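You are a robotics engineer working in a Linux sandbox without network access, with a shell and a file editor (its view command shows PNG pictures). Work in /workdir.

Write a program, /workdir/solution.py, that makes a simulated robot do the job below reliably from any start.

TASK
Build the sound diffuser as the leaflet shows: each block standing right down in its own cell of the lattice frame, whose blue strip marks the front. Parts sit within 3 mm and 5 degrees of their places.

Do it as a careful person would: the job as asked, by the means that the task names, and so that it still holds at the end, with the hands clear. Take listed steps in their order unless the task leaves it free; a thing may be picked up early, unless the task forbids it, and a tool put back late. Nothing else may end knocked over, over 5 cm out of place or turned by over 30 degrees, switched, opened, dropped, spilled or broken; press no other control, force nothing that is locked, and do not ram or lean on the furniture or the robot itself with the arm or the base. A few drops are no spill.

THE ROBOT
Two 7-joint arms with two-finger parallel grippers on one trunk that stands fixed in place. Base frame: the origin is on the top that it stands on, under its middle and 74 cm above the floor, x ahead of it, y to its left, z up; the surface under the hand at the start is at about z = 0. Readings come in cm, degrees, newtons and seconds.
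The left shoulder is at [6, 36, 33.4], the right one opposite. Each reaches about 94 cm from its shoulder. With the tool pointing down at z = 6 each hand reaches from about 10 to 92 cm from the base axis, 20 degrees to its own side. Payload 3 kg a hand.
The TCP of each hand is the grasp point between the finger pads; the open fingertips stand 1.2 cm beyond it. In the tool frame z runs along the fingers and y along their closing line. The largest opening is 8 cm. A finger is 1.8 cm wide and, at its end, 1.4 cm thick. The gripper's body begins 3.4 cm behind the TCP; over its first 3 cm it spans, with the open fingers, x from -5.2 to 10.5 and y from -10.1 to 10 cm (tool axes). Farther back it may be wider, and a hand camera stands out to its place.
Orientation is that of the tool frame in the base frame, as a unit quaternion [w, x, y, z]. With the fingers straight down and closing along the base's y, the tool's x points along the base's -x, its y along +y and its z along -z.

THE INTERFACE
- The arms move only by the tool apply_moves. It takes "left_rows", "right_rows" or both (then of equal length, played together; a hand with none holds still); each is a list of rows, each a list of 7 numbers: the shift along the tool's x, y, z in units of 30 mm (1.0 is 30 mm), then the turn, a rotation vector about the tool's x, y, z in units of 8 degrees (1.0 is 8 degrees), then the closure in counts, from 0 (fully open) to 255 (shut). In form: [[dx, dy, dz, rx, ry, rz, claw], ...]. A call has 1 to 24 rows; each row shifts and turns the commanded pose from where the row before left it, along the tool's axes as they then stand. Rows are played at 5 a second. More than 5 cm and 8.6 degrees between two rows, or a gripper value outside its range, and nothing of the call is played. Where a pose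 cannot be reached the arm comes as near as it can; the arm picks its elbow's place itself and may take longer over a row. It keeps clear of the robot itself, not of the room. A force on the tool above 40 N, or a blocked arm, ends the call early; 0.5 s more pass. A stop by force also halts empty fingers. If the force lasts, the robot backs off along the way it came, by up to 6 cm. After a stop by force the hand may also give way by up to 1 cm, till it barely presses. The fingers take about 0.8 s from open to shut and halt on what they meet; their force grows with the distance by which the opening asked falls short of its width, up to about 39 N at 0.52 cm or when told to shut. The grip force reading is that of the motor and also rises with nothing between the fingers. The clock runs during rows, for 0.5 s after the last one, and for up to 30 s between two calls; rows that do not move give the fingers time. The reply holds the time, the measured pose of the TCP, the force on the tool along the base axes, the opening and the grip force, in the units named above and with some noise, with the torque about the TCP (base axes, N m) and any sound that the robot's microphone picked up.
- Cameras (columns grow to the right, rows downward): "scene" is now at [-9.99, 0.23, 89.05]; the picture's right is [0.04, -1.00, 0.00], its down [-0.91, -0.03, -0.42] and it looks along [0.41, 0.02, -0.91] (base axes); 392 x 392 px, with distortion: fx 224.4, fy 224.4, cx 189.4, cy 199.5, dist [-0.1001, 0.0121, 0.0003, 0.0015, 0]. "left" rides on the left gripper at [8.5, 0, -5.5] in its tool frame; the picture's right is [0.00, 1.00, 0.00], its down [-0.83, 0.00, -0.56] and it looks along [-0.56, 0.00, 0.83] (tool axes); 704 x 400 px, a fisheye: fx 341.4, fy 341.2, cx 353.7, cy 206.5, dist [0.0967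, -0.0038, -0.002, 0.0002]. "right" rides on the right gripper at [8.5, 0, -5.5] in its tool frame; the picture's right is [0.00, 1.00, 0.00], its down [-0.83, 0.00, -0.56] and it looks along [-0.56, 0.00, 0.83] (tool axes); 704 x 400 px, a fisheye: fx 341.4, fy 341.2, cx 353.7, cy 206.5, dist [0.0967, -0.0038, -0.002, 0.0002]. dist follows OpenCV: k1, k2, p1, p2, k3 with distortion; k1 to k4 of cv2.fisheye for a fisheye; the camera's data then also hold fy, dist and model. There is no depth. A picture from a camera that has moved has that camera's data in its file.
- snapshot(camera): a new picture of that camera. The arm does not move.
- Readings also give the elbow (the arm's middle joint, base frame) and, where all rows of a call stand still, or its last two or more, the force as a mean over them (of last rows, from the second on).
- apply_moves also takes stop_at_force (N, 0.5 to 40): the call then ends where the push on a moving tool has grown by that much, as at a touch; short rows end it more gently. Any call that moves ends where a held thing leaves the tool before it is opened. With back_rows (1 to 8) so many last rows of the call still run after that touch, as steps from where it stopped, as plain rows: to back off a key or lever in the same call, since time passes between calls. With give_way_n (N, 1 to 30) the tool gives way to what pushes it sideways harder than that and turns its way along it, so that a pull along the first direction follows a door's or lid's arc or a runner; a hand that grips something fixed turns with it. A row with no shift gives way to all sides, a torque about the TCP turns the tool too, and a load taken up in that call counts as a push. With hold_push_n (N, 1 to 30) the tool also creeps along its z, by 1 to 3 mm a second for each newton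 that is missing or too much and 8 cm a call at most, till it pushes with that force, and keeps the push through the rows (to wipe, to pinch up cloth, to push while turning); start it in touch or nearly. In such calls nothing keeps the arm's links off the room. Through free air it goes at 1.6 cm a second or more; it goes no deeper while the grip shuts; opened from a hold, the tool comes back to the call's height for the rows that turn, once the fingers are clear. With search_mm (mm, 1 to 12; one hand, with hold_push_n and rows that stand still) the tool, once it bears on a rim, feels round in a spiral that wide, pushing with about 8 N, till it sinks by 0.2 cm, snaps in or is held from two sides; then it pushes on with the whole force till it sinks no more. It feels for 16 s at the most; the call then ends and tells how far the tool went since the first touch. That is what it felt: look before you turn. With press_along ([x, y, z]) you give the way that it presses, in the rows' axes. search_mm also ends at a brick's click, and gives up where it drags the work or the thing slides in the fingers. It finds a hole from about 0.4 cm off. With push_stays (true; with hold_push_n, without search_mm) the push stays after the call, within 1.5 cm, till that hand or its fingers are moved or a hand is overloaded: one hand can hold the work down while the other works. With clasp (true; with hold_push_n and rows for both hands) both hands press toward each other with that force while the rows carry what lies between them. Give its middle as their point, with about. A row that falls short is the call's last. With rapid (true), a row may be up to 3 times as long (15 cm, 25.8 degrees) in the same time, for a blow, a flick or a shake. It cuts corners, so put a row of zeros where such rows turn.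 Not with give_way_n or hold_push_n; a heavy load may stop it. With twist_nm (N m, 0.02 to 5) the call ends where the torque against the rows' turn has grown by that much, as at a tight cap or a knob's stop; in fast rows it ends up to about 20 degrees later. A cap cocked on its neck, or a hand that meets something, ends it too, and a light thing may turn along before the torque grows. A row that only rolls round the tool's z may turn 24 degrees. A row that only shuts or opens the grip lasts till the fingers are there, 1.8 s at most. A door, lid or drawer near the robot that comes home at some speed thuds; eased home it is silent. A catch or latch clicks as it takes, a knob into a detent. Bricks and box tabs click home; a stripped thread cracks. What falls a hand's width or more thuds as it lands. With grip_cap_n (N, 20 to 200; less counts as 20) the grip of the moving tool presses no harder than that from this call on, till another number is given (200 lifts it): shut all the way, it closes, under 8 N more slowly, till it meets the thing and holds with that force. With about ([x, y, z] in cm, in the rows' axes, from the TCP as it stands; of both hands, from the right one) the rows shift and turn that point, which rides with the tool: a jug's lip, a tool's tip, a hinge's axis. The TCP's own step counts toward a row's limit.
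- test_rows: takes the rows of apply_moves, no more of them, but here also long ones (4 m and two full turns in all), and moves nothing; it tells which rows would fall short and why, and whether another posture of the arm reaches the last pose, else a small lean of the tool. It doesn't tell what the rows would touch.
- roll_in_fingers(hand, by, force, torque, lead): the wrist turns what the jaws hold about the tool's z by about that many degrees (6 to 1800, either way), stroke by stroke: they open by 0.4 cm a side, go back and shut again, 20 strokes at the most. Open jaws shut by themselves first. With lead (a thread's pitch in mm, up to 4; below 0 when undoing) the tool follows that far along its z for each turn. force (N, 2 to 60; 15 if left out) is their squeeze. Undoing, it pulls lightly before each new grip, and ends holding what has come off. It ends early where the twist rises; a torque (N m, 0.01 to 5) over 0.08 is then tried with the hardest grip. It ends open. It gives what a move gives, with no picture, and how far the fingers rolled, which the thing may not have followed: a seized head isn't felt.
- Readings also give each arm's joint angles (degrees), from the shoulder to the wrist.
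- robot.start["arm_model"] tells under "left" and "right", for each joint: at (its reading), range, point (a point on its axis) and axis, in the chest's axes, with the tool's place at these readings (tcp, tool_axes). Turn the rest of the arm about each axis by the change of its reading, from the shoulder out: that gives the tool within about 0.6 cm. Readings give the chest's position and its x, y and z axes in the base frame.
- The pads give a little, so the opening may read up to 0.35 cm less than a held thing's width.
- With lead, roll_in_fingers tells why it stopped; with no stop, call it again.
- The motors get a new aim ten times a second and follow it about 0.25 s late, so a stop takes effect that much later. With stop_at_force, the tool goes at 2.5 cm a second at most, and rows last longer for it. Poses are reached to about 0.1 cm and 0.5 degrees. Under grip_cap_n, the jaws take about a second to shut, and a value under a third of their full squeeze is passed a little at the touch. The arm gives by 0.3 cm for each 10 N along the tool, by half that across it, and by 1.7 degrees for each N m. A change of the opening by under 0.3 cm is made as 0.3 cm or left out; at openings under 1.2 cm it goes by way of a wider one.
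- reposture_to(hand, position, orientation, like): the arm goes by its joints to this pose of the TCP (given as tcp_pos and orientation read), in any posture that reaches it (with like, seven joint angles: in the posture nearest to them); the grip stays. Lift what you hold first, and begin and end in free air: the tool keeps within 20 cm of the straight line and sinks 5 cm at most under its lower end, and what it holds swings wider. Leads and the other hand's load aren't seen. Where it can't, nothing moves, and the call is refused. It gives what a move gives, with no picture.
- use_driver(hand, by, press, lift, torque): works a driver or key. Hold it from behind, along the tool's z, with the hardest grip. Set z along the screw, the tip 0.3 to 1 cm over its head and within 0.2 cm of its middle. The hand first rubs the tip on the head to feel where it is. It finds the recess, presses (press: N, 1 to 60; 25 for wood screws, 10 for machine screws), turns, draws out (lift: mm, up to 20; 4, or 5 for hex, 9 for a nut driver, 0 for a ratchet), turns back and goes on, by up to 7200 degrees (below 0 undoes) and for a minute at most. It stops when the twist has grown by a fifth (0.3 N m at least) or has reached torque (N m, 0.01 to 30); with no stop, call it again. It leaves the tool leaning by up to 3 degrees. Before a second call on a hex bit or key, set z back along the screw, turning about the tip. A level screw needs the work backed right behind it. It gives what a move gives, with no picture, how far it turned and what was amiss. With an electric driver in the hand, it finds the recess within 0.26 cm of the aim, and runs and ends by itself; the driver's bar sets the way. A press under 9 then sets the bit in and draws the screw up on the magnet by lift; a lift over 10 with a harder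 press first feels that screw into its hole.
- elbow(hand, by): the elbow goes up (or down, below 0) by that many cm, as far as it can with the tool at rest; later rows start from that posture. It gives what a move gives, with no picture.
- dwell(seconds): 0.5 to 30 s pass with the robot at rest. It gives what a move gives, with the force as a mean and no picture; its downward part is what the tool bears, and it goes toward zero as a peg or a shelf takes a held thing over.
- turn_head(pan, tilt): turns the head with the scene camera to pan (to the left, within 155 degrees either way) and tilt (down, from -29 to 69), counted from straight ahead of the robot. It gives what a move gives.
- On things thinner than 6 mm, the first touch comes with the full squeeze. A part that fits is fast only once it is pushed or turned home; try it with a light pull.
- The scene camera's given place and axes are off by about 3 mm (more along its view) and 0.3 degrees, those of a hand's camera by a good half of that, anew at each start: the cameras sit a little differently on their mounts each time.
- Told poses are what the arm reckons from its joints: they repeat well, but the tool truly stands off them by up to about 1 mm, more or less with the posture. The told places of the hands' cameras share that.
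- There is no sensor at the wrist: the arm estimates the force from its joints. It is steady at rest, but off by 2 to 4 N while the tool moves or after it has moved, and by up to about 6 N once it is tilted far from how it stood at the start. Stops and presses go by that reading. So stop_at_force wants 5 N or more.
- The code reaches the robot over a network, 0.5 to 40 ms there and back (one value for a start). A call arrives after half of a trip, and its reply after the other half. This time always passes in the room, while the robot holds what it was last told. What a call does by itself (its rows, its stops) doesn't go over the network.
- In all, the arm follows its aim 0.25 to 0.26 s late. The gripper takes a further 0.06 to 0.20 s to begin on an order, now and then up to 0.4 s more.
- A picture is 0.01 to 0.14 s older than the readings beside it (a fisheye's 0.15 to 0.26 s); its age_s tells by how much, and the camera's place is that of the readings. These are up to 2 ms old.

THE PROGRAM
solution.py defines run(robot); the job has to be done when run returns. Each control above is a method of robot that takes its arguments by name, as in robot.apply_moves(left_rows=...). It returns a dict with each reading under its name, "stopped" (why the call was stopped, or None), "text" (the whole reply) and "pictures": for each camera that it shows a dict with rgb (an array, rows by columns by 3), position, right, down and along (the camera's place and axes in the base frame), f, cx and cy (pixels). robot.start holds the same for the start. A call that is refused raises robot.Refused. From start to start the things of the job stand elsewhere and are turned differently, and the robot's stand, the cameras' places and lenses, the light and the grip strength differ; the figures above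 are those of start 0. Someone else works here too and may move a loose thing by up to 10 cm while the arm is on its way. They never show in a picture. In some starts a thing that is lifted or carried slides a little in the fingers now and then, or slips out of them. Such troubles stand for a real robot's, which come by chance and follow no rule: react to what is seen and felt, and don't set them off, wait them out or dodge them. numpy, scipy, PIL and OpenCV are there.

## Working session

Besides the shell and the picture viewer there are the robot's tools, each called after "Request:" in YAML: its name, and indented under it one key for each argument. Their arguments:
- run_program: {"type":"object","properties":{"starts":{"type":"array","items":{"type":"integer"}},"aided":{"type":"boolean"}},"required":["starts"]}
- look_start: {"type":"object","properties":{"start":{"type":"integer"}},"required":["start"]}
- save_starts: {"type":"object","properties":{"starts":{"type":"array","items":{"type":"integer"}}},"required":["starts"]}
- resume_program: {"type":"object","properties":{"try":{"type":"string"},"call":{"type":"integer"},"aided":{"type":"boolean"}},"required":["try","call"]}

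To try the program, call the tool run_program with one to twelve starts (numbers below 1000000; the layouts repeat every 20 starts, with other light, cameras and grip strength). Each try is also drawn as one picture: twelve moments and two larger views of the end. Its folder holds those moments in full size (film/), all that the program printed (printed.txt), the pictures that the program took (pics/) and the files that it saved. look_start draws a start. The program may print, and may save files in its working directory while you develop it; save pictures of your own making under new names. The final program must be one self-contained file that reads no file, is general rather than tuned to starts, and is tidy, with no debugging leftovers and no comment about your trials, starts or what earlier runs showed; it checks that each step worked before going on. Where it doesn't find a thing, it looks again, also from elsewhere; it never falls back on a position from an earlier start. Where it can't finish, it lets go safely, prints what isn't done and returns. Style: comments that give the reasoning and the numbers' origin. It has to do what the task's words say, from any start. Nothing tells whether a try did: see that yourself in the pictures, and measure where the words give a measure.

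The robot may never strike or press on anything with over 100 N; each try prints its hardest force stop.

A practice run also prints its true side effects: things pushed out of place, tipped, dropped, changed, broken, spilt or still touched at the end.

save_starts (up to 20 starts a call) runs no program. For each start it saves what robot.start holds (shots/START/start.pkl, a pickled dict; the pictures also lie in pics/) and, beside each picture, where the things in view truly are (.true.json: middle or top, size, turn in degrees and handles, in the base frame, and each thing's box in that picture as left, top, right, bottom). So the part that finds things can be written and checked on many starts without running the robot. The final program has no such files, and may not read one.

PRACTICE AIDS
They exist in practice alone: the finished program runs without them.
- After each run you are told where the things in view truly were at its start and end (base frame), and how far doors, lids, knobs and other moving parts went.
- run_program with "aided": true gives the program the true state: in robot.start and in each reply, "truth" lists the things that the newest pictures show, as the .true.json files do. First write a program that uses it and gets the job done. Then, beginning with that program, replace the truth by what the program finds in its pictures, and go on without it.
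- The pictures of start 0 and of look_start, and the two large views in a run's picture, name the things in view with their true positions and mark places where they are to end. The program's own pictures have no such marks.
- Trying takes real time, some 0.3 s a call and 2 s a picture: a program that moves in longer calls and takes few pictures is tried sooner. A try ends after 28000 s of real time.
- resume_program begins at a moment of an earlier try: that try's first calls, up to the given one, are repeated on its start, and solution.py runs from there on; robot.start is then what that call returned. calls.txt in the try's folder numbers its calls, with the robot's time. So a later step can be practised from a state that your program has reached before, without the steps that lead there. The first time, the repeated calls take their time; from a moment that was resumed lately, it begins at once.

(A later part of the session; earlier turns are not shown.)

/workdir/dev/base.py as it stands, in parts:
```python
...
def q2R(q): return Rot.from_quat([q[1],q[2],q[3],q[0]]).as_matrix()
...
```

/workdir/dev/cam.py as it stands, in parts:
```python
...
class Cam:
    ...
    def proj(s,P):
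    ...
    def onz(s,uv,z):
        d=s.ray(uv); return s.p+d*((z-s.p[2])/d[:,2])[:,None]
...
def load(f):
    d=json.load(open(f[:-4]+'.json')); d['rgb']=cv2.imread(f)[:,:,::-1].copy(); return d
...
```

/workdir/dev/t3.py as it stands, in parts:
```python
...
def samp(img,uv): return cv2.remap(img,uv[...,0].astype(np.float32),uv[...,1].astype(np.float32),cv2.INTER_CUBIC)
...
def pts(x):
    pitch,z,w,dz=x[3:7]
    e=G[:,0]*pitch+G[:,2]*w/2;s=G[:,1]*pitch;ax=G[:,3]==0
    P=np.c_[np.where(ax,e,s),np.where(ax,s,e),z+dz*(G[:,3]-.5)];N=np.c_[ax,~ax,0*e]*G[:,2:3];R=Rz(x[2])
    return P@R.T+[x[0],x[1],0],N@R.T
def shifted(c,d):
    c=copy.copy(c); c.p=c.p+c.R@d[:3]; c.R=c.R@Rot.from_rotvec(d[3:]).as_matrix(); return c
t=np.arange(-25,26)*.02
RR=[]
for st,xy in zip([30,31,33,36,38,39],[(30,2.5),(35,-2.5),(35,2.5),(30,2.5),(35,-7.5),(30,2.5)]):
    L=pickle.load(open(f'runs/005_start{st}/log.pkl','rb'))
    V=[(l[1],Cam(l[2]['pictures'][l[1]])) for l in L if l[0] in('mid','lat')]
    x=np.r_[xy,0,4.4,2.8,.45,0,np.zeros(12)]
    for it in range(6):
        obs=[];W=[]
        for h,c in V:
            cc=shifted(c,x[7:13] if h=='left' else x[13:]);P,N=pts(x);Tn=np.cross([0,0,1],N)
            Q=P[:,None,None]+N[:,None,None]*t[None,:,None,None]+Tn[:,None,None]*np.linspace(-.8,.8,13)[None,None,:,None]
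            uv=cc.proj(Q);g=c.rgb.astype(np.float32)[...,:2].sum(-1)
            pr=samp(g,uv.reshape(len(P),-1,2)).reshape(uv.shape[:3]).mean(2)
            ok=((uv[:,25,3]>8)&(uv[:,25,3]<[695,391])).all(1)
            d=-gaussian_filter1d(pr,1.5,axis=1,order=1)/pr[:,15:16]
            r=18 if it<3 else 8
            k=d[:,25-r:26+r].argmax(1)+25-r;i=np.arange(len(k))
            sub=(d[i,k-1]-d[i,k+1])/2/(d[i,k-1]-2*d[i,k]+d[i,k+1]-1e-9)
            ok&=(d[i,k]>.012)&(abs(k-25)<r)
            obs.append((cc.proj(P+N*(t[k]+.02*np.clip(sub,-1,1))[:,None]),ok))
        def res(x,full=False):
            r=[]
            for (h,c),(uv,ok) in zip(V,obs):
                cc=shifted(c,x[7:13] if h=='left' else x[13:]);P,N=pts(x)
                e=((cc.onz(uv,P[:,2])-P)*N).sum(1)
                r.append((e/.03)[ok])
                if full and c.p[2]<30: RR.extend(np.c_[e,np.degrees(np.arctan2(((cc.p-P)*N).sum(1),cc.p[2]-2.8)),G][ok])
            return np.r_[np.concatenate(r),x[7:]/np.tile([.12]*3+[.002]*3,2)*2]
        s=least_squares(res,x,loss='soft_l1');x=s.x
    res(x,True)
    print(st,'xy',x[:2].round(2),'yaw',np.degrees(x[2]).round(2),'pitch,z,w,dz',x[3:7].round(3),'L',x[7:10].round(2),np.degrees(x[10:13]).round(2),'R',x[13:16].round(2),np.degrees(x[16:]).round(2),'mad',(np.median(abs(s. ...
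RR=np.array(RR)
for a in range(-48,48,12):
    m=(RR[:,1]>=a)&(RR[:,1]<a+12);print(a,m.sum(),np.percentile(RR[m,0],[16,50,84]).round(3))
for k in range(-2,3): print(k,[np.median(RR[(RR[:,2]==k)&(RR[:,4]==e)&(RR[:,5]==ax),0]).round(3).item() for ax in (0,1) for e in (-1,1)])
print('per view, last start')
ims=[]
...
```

View /workdir/pics/o.png

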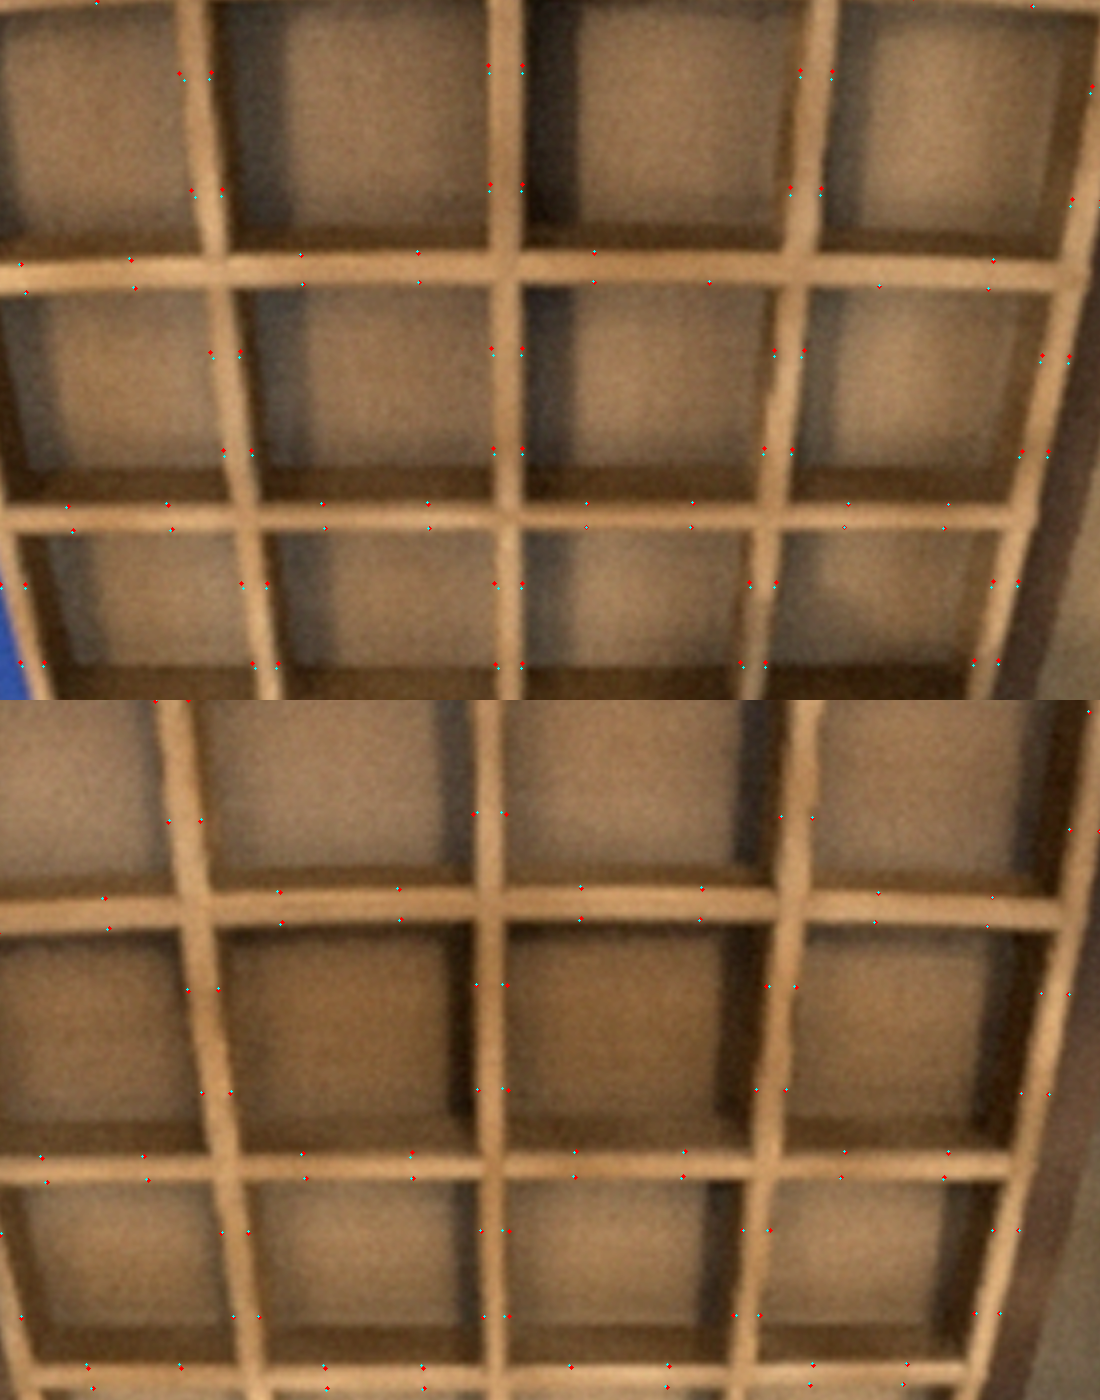

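```bash
cd /workdir; python3 - <<'EOF'
s=open('dev/t3.py').read()
s=s[:s.index('RR=[]')]+'''
for st,xy in zip([30,31,33,36,38,39],[(30,2.5),(35,-2.5),(35,2.5),(30,2.5),(35,-7.5),(30,2.5)]):
  L=pickle.load(open(f'runs/005_start{st}/log.pkl','rb'))
  for hand in ('left','right'):
    V=[(l[1],Cam(l[2]['pictures'][l[1]])) for l in L if l[0] in('mid','lat') and l[1]==hand]
    x=np.r_[xy,0,4.4,3.0,.45,0,np.zeros(6),0,0]
    def sh(c,x):
        c=shifted(c,x[7:13]); R=Rot.from_rotvec([x[13],x[14],0]).as_matrix(); o=np.array([*xy,3]); c.p=o+R@(c.p-o); c.R=R@c.R; return c
    for it in range(6):
        obs=[];W=[]
        for h,c in V:
            cc=sh(c,x);P,N=pts(x);Tn=np.cross([0,0,1],N)
            Q=P[:,None,None]+N[:,None,None]*t[None,:,None,None]+Tn[:,None,None]*np.linspace(-.8,.8,13)[None,None,:,None]
            uv=cc.proj(Q);g=c.rgb.astype(np.float32)[...,:2].sum(-1)
            pr=samp(g,uv.reshape(len(P),-1,2)).reshape(uv.shape[:3]).mean(2)
            ok=((uv[:,25,3]>8)&(uv[:,25,3]<[695,391])).all(1)
            d=-gaussian_filter1d(pr,1.5,axis=1,order=1)/pr[:,15:16]
            r=18 if it<3 else 8
            k=d[:,25-r:26+r].argmax(1)+25-r;i=np.arange(len(k))
            sub=(d[i,k-1]-d[i,k+1])/2/(d[i,k-1]-2*d[i,k]+d[i,k+1]-1e-9)
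            ok&=(d[i,k]>.012)&(abs(k-25)<r)
            obs.append((cc.proj(P+N*(t[k]+.02*np.clip(sub,-1,1))[:,None]),ok))
        def res(x,full=False):
            r=[]
            for (h,c),(uv,ok) in zip(V,obs):
                cc=sh(c,x);P,N=pts(x)
                e=((cc.onz(uv,P[:,2])-P)*N).sum(1)
                r.append((e/.03)[ok])
                if full: RR.append(np.linalg.lstsq(N[ok&(abs(e)<.2),:2],e[ok&(abs(e)<.2)],rcond=None)[0].round(2).tolist())
            return np.r_[np.concatenate(r),x[7:13]/([.12]*3+[.002]*3)*2,(x[3]-4.4)*3000,x[6]*3000,x[13:]/.001*2,(x[4]-3)/.05]
        s=least_squares(res,x,loss='soft_l1');x=s.x
    RR=[];res(x,True)
    print(st,hand[0],'xy',x[:2].round(2),'yaw',np.degrees(x[2]).round(2),'z,w',x[4:6].round(2),x[7:10].round(2),np.degrees(x[10:13]).round(2),np.degrees(x[13:]).round(2),'mad',(np.median(abs(s.fun))*.03).round(3),RR)
'''
open('dev/t6.py','w').write(s)
EOF
python3 dev/t6.py
```

```text
30 l xy [30.01  2.45] yaw 0.08 z,w [3.03 0.46] [-0.13  0.13  0.29] [ 0.22 -0.02 -0.01] [-0.09  0.04] mad 0.028 [[0.0, 0.0], [-0.0, -0.01], [-0.01, 0.0], [0.0, 0.01]]
30 r xy [30.12  2.59] yaw 0.04 z,w [2.89 0.47] [0.1  0.2  0.21] [0.11 0.08 0.06] [-0.02  0.03] mad 0.029 [[0.0, 0.01], [0.0, -0.0], [0.01, 0.01], [-0.01, -0.0]]
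31 l xy [35.04 -2.53] yaw 0.07 z,w [2.97 0.47] [ 0.03  0.27 -0.19] [-0.21  0.04 -0.14] [0.02 0.04] mad 0.028 [[-0.0, 0.0], [-0.0, -0.03], [-0.02, 0.01], [0.02, 0.01]]
31 r xy [34.98 -2.44] yaw 0.87 z,w [3.08 0.46] [-0.18  0.08 -0.12] [ 0.05  0.52 -0.73] [0.3  0.02] mad 0.025 [[0.0, 0.0], [0.0, -0.0], [0.01, 0.0], [-0.0, -0.01]]
33 l xy [34.93  2.66] yaw 0.04 z,w [3.07 0.46] [ 0.01  0.01 -0.17] [-0.04  0.13 -0.03] [-0.19 -0.06] mad 0.025 [[-0.01, 0.0], [0.0, -0.0], [-0.0, 0.0], [0.0, -0.0]]
33 r xy [34.92  2.46] yaw 0.12 z,w [2.93 0.47] [-0.11  0.23  0.14] [ 0.28  0.17 -0.14] [-0.02  0.02] mad 0.025 [[0.0, -0.0], [0.0, 0.01], [-0.02, -0.01], [0.01, -0.01]]
36 l xy [30.03  2.45] yaw 0.11 z,w [3.12 0.44] [0.11 0.14 0.2 ] [-0.07  0.05 -0.07] [ 0.01 -0.04] mad 0.026 [[-0.0, -0.0], [0.0, -0.0], [0.0, -0.01], [0.0, -0.0]]
36 r xy [30.05  2.63] yaw -0.06 z,w [2.92 0.46] [ 0.08  0.35 -0.03] [ 0.03  0.14 -0.07] [-0.05  0.  ] mad 0.025 [[-0.0, 0.0], [0.0, -0.0], [0.0, 0.01], [-0.0, -0.0]]
38 l xy [34.97 -7.49] yaw 0.02 z,w [3.02 0.47] [ 0.08  0.27 -0.18] [ 0.   -0.09 -0.07] [-0.08  0.01] mad 0.026 [[0.0, 0.0], [-0.0, -0.01], [0.0, 0.01], [0.01, -0.0]]
38 r xy [35.2  -7.49] yaw 0.22 z,w [3.01 0.47] [0.1  0.04 0.39] [ 0.08  0.19 -0.33] [-0.02  0.16] mad 0.024 [[0.0, 0.01], [0.01, -0.02], [0.0, 0.02], [-0.01, -0.01]]
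39 l xy [29.98  2.61] yaw 0.29 z,w [2.88 0.47] [ 0.07  0.14 -0.  ] [0.02 0.19 0.02] [0.02 0.03] mad 0.022 [[0.0, -0.0], [-0.0, -0.0], [-0.0, 0.0], [0.01, -0.0]]
39 r xy [29.86  2.47] yaw 0.31 z,w [2.86 0.48] [-0.11 -0.1  -0.35] [ 0.06  0.31 -0.2 ] [ 0.01 -0.03] mad 0.025 [[0.0, 0.0], [-0.0, -0.0], [0.01, -0.0], [0.0, 0.0]]
```

```bash
cd /workdir; sed 's/g=c.rgb.astype(np.float32)\[...,:2\].sum(-1)/g=((c.rgb.astype(np.float32)\/255)**2.2)[...,:2].sum(-1)/; s/d\[i,k\]>.012/d[i,k]>.02/' dev/t6.py > dev/t7.py; python3 dev/t7.py | cut -c1-120
cat > dev/t8.py <<'EOF'
import sys; sys.path.insert(0,'dev')
from cam import *
from base import q2R
L=pickle.load(open('runs/003_start0/log.pkl','rb'))
H=[l for l in L if l[0]=='hand']
def draw(im,c,p,R,lo,hi,col,sc,o):
    lo=np.array(lo);hi=np.array(hi)
    for ax in range(3):
        for a in (0,1):
            for b in (0,1):
                q=np.zeros((8,3));i,j=(ax+1)%3,(ax+2)%3;q[:,ax]=np.linspace(lo[ax],hi[ax],8);q[:,i]=(lo,hi)[a][i];q[:,j]=(lo,hi)[b][j]
                cv2.polylines(im,[((c.proj(p+q@R.T)-o+.5)*sc).round().astype(np.int32)],False,col,1)
ims=[]
for l in (H[0],H[2],H[3]):
    c=Cam(l[2]['pictures']['right']);s=l[3];p=np.array(s['left_tcp_pos']);R=q2R(s['left_orientation']);w=s['left_grip_width']/2
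    o=np.array([265,225]);im=cv2.resize(c.rgb[225:400,265:455,::-1],None,fx=3.4,fy=3.4,interpolation=cv2.INTER_CUBIC);im=np.clip(im*1.5,0,255).astype(np.uint8)
    draw(im,c,p,R,[-2.4,-10.2,-11],[2.4,10.2,-3.4],(0,0,255),3.4,o)
    draw(im,c,p,R,[-5.3,-1.6,-9],[10.6,1.6,-3.4],(0,255,0),3.4,o)
    for sg in (1,-1):
        draw(im,c,p,R,[-.9,sg*w,-.6],[.9,sg*(w+1.5),1.2],(255,0,0),3.4,o);draw(im,c,p,R,[-1.1,sg*w,-3.4],[1.1,sg*(w+2.7),-.6],(255,255,0),3.4,o)
    ims.append(im[::-1,::-1])
cv2.imwrite('pics/o.png',np.hstack(ims))
EOF
python3 dev/t8.py
```

```text
30 l xy [30.    2.47] yaw 0.04 z,w [2.97 0.39] [-0.1   0.02  0.38] [ 0.11 -0.07  0.01] [-0.03  0.01] mad 0.031 [[-0.0, 0
30 r xy [30.12  2.58] yaw 0.05 z,w [2.82 0.39] [0.09 0.1  0.29] [-0.01  0.1   0.06] [-0.04  0.04] mad 0.03 [[0.0, 0.0], 
31 l xy [35.03 -2.52] yaw 0.09 z,w [2.99 0.41] [ 0.03  0.24 -0.17] [-0.25  0.03 -0.18] [0.05 0.06] mad 0.028 [[0.0, -0.0
31 r xy [34.98 -2.44] yaw 0.84 z,w [3.1 0.4] [-0.19  0.07 -0.11] [ 0.04  0.55 -0.68] [0.26 0.  ] mad 0.028 [[0.0, -0.0],
33 l xy [34.92  2.68] yaw 0.03 z,w [3.07 0.4 ] [ 0.02 -0.04 -0.15] [-0.09  0.12 -0.07] [-0.11 -0.07] mad 0.025 [[-0.01, 
33 r xy [34.92  2.45] yaw 0.1 z,w [2.89 0.4 ] [-0.11  0.17  0.21] [ 0.24  0.17 -0.1 ] [-0.    0.01] mad 0.025 [[0.0, -0.
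36 l xy [30.03  2.46] yaw 0.19 z,w [3.1  0.39] [0.09 0.1  0.25] [-0.12  0.09 -0.16] [ 0.04 -0.07] mad 0.029 [[-0.0, -0.0
36 r xy [30.05  2.63] yaw -0.06 z,w [2.91 0.4 ] [0.07 0.32 0.  ] [ 0.02  0.15 -0.07] [-0.02 -0.01] mad 0.029 [[-0.0, 0.0
38 l xy [34.97 -7.48] yaw -0.0 z,w [3.  0.4] [ 0.09  0.23 -0.15] [-0.   -0.1  -0.06] [-0.03  0.02] mad 0.025 [[0.0, 0.0]
38 r xy [35.19 -7.48] yaw 0.15 z,w [3.07 0.4 ] [0.12 0.05 0.38] [ 0.07  0.13 -0.29] [-0.05  0.12] mad 0.028 [[0.02, 0.0]
39 l xy [29.97  2.61] yaw 0.3 z,w [2.86 0.4 ] [0.07 0.11 0.03] [ 0.    0.18 -0.01] [0.04 0.04] mad 0.026 [[0.0, 0.0], [-
39 r xy [29.85  2.46] yaw 0.3 z,w [2.83 0.41] [-0.12 -0.15 -0.3 ] [ 0.01  0.32 -0.2 ] [ 0.01 -0.02] mad 0.027 [[0.0, -0.
```

View /workdir/pics/o.png

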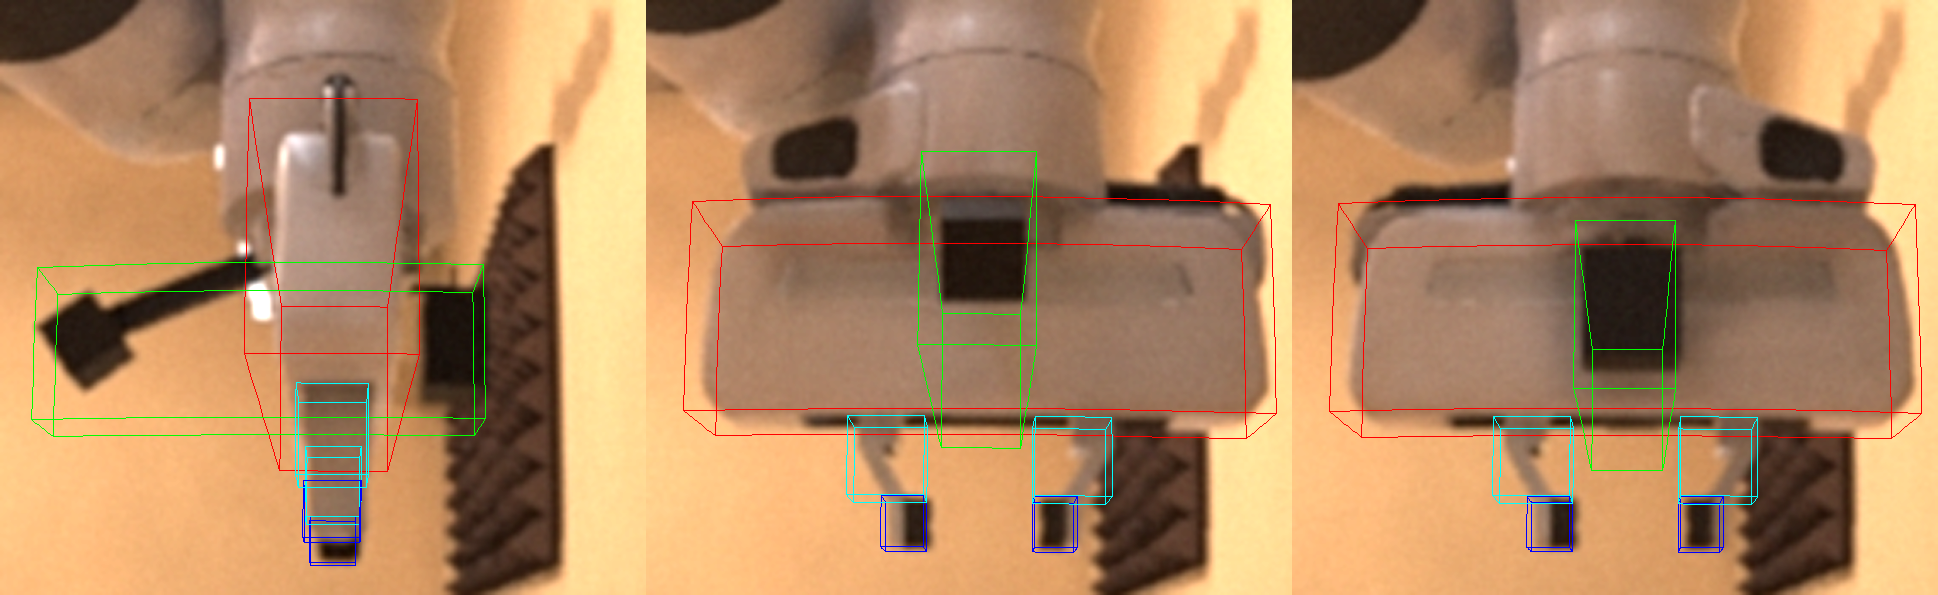

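```bash
cd /workdir
cat > dev/t9.py <<'EOF'
import sys; sys.path.insert(0,'dev')
from cam import *
ims=[]
for st,xy in zip([30,31,33,36,38,39],[(30,2.5),(35,-2.5),(35,2.5),(30,2.5),(35,-7.5),(30,2.5)]):
    L=pickle.load(open(f'runs/005_start{st}/log.pkl','rb'))
    for tag,h in (('leaf','right'),('mid','left')):
        c=[Cam(l[2]['pictures'][l[1]]) for l in L if l[0]==tag and l[1]==h][0]
        S,U=np.meshgrid(np.arange(32,-3,-.12),np.arange(25,-25,-.12),indexing='ij')
        P=np.stack([xy[0]+18+S*.5,xy[1]+U,S*.866],-1);uv=c.proj(P).astype(np.float32)
        ims.append(cv2.remap(c.rgb,uv[...,0],uv[...,1],cv2.INTER_CUBIC)[:,:,::-1])
cv2.imwrite('pics/o.png',np.vstack([np.hstack(ims[i:i+4]) for i in range(0,12,4)]))
np.set_printoptions(linewidth=200,suppress=True,precision=2)
D={}
for st in [30,31,33,36,38,39]:
    L=pickle.load(open(f'runs/005_start{st}/log.pkl','rb')); T=json.load(open(f'shots/{st%20}/pics/000_scene.true.json'))['things']
    refs={}
    for l in L:
        if l[1]=='scene': continue
        c=Cam(l[2]['pictures'][l[1]]); im=cv2.GaussianBlur(c.rgb.astype(np.float32),(0,0),1.2)+4
        F=np.dstack([np.log(im[...,0]/im[...,1]),np.log(im[...,2]/im[...,1]),np.log(im[...,1])])
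        if l[0]=='side':
            X,Y=np.meshgrid(np.arange(5,50,1.),np.arange(-35,35,1.));uv=c.proj(np.stack([X,Y,0*X],-1).reshape(-1,3)).round().astype(int);uv=uv[((uv>0)&(uv<[703,280])).all(1)]
            refs[l[1]]=np.median(F[uv[:,1],uv[:,0]],0)
        ref=refs[l[1]]
        def hidden(P,me):
            for a in T:
                if a is me: continue
                y=np.radians(a['yaw']);R=np.array([[np.cos(y),-np.sin(y),0],[np.sin(y),np.cos(y),0],[0,0,1]]);o=(c.p-a['centre'])@R;d=(P-c.p)@R;h=np.array(a['size'])/2+.3
                t1,t2=(-h-o)/d,(h-o)/d
                if np.minimum(t1,t2).max()<min(1,np.maximum(t1,t2).min()): return True
        for a in T:
            y=np.radians(a['yaw'])
            for k in range(5):
                n=np.array([np.cos(y+k*np.pi/2),np.sin(y+k*np.pi/2),0]) if k<4 else np.array([0,0,1.])
                P=np.array(a['centre'])+n*np.array(a['size'])/2;d=c.p-P
                if n@d/np.linalg.norm(d)<.35 or hidden(P,a): continue
                u,v=c.proj(P).round().astype(int)
                if 3<v<280 and 3<u<700: D.setdefault((a['name'][:5],k==4),[]).append(F[v,u]-ref)
for k,v in sorted(D.items()): print(k,len(v),*np.percentile(v,[1,10,50,90,99],axis=0).T)
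EOF
python3 dev/t9.py
```

```text
('black', False) 33 [-0.    0.01  0.04  0.08  0.13] [-0.13 -0.1  -0.03  0.04  0.06] [-1.75 -1.68 -1.48 -1.2  -0.98]
('black', True) 46 [-0.19 -0.14 -0.11 -0.08 -0.04] [0.15 0.21 0.24 0.27 0.28] [-1.16 -1.03 -0.8  -0.66 -0.48]
('orang', False) 41 [0.49 0.51 0.54 0.59 0.63] [-1.24 -1.09 -0.9  -0.71 -0.59] [-1.36 -1.25 -0.85 -0.41 -0.23]
('orang', True) 75 [0.26 0.29 0.37 0.45 0.49] [-0.7  -0.61 -0.23 -0.09 -0.01] [-0.61 -0.42 -0.19 -0.05  0.02]
('teal ', False) 77 [-0.98 -0.85 -0.7  -0.44 -0.34] [0.   0.06 0.14 0.19 0.21] [-1.2  -1.02 -0.74 -0.49 -0.19]
('teal ', True) 43 [-0.84 -0.8  -0.74 -0.67 -0.63] [0.27 0.28 0.3  0.32 0.34] [-0.28 -0.19 -0.06  0.05  0.1 ]
('white', False) 65 [-0.07 -0.04 -0.01  0.03  0.04] [-0.05 -0.02  0.02  0.07  0.09] [-0.54 -0.45 -0.22  0.08  0.44]
('white', True) 72 [-0.16 -0.15 -0.13 -0.11 -0.09] [0.14 0.16 0.19 0.21 0.22] [0.14 0.27 0.52 0.71 0.86]
```

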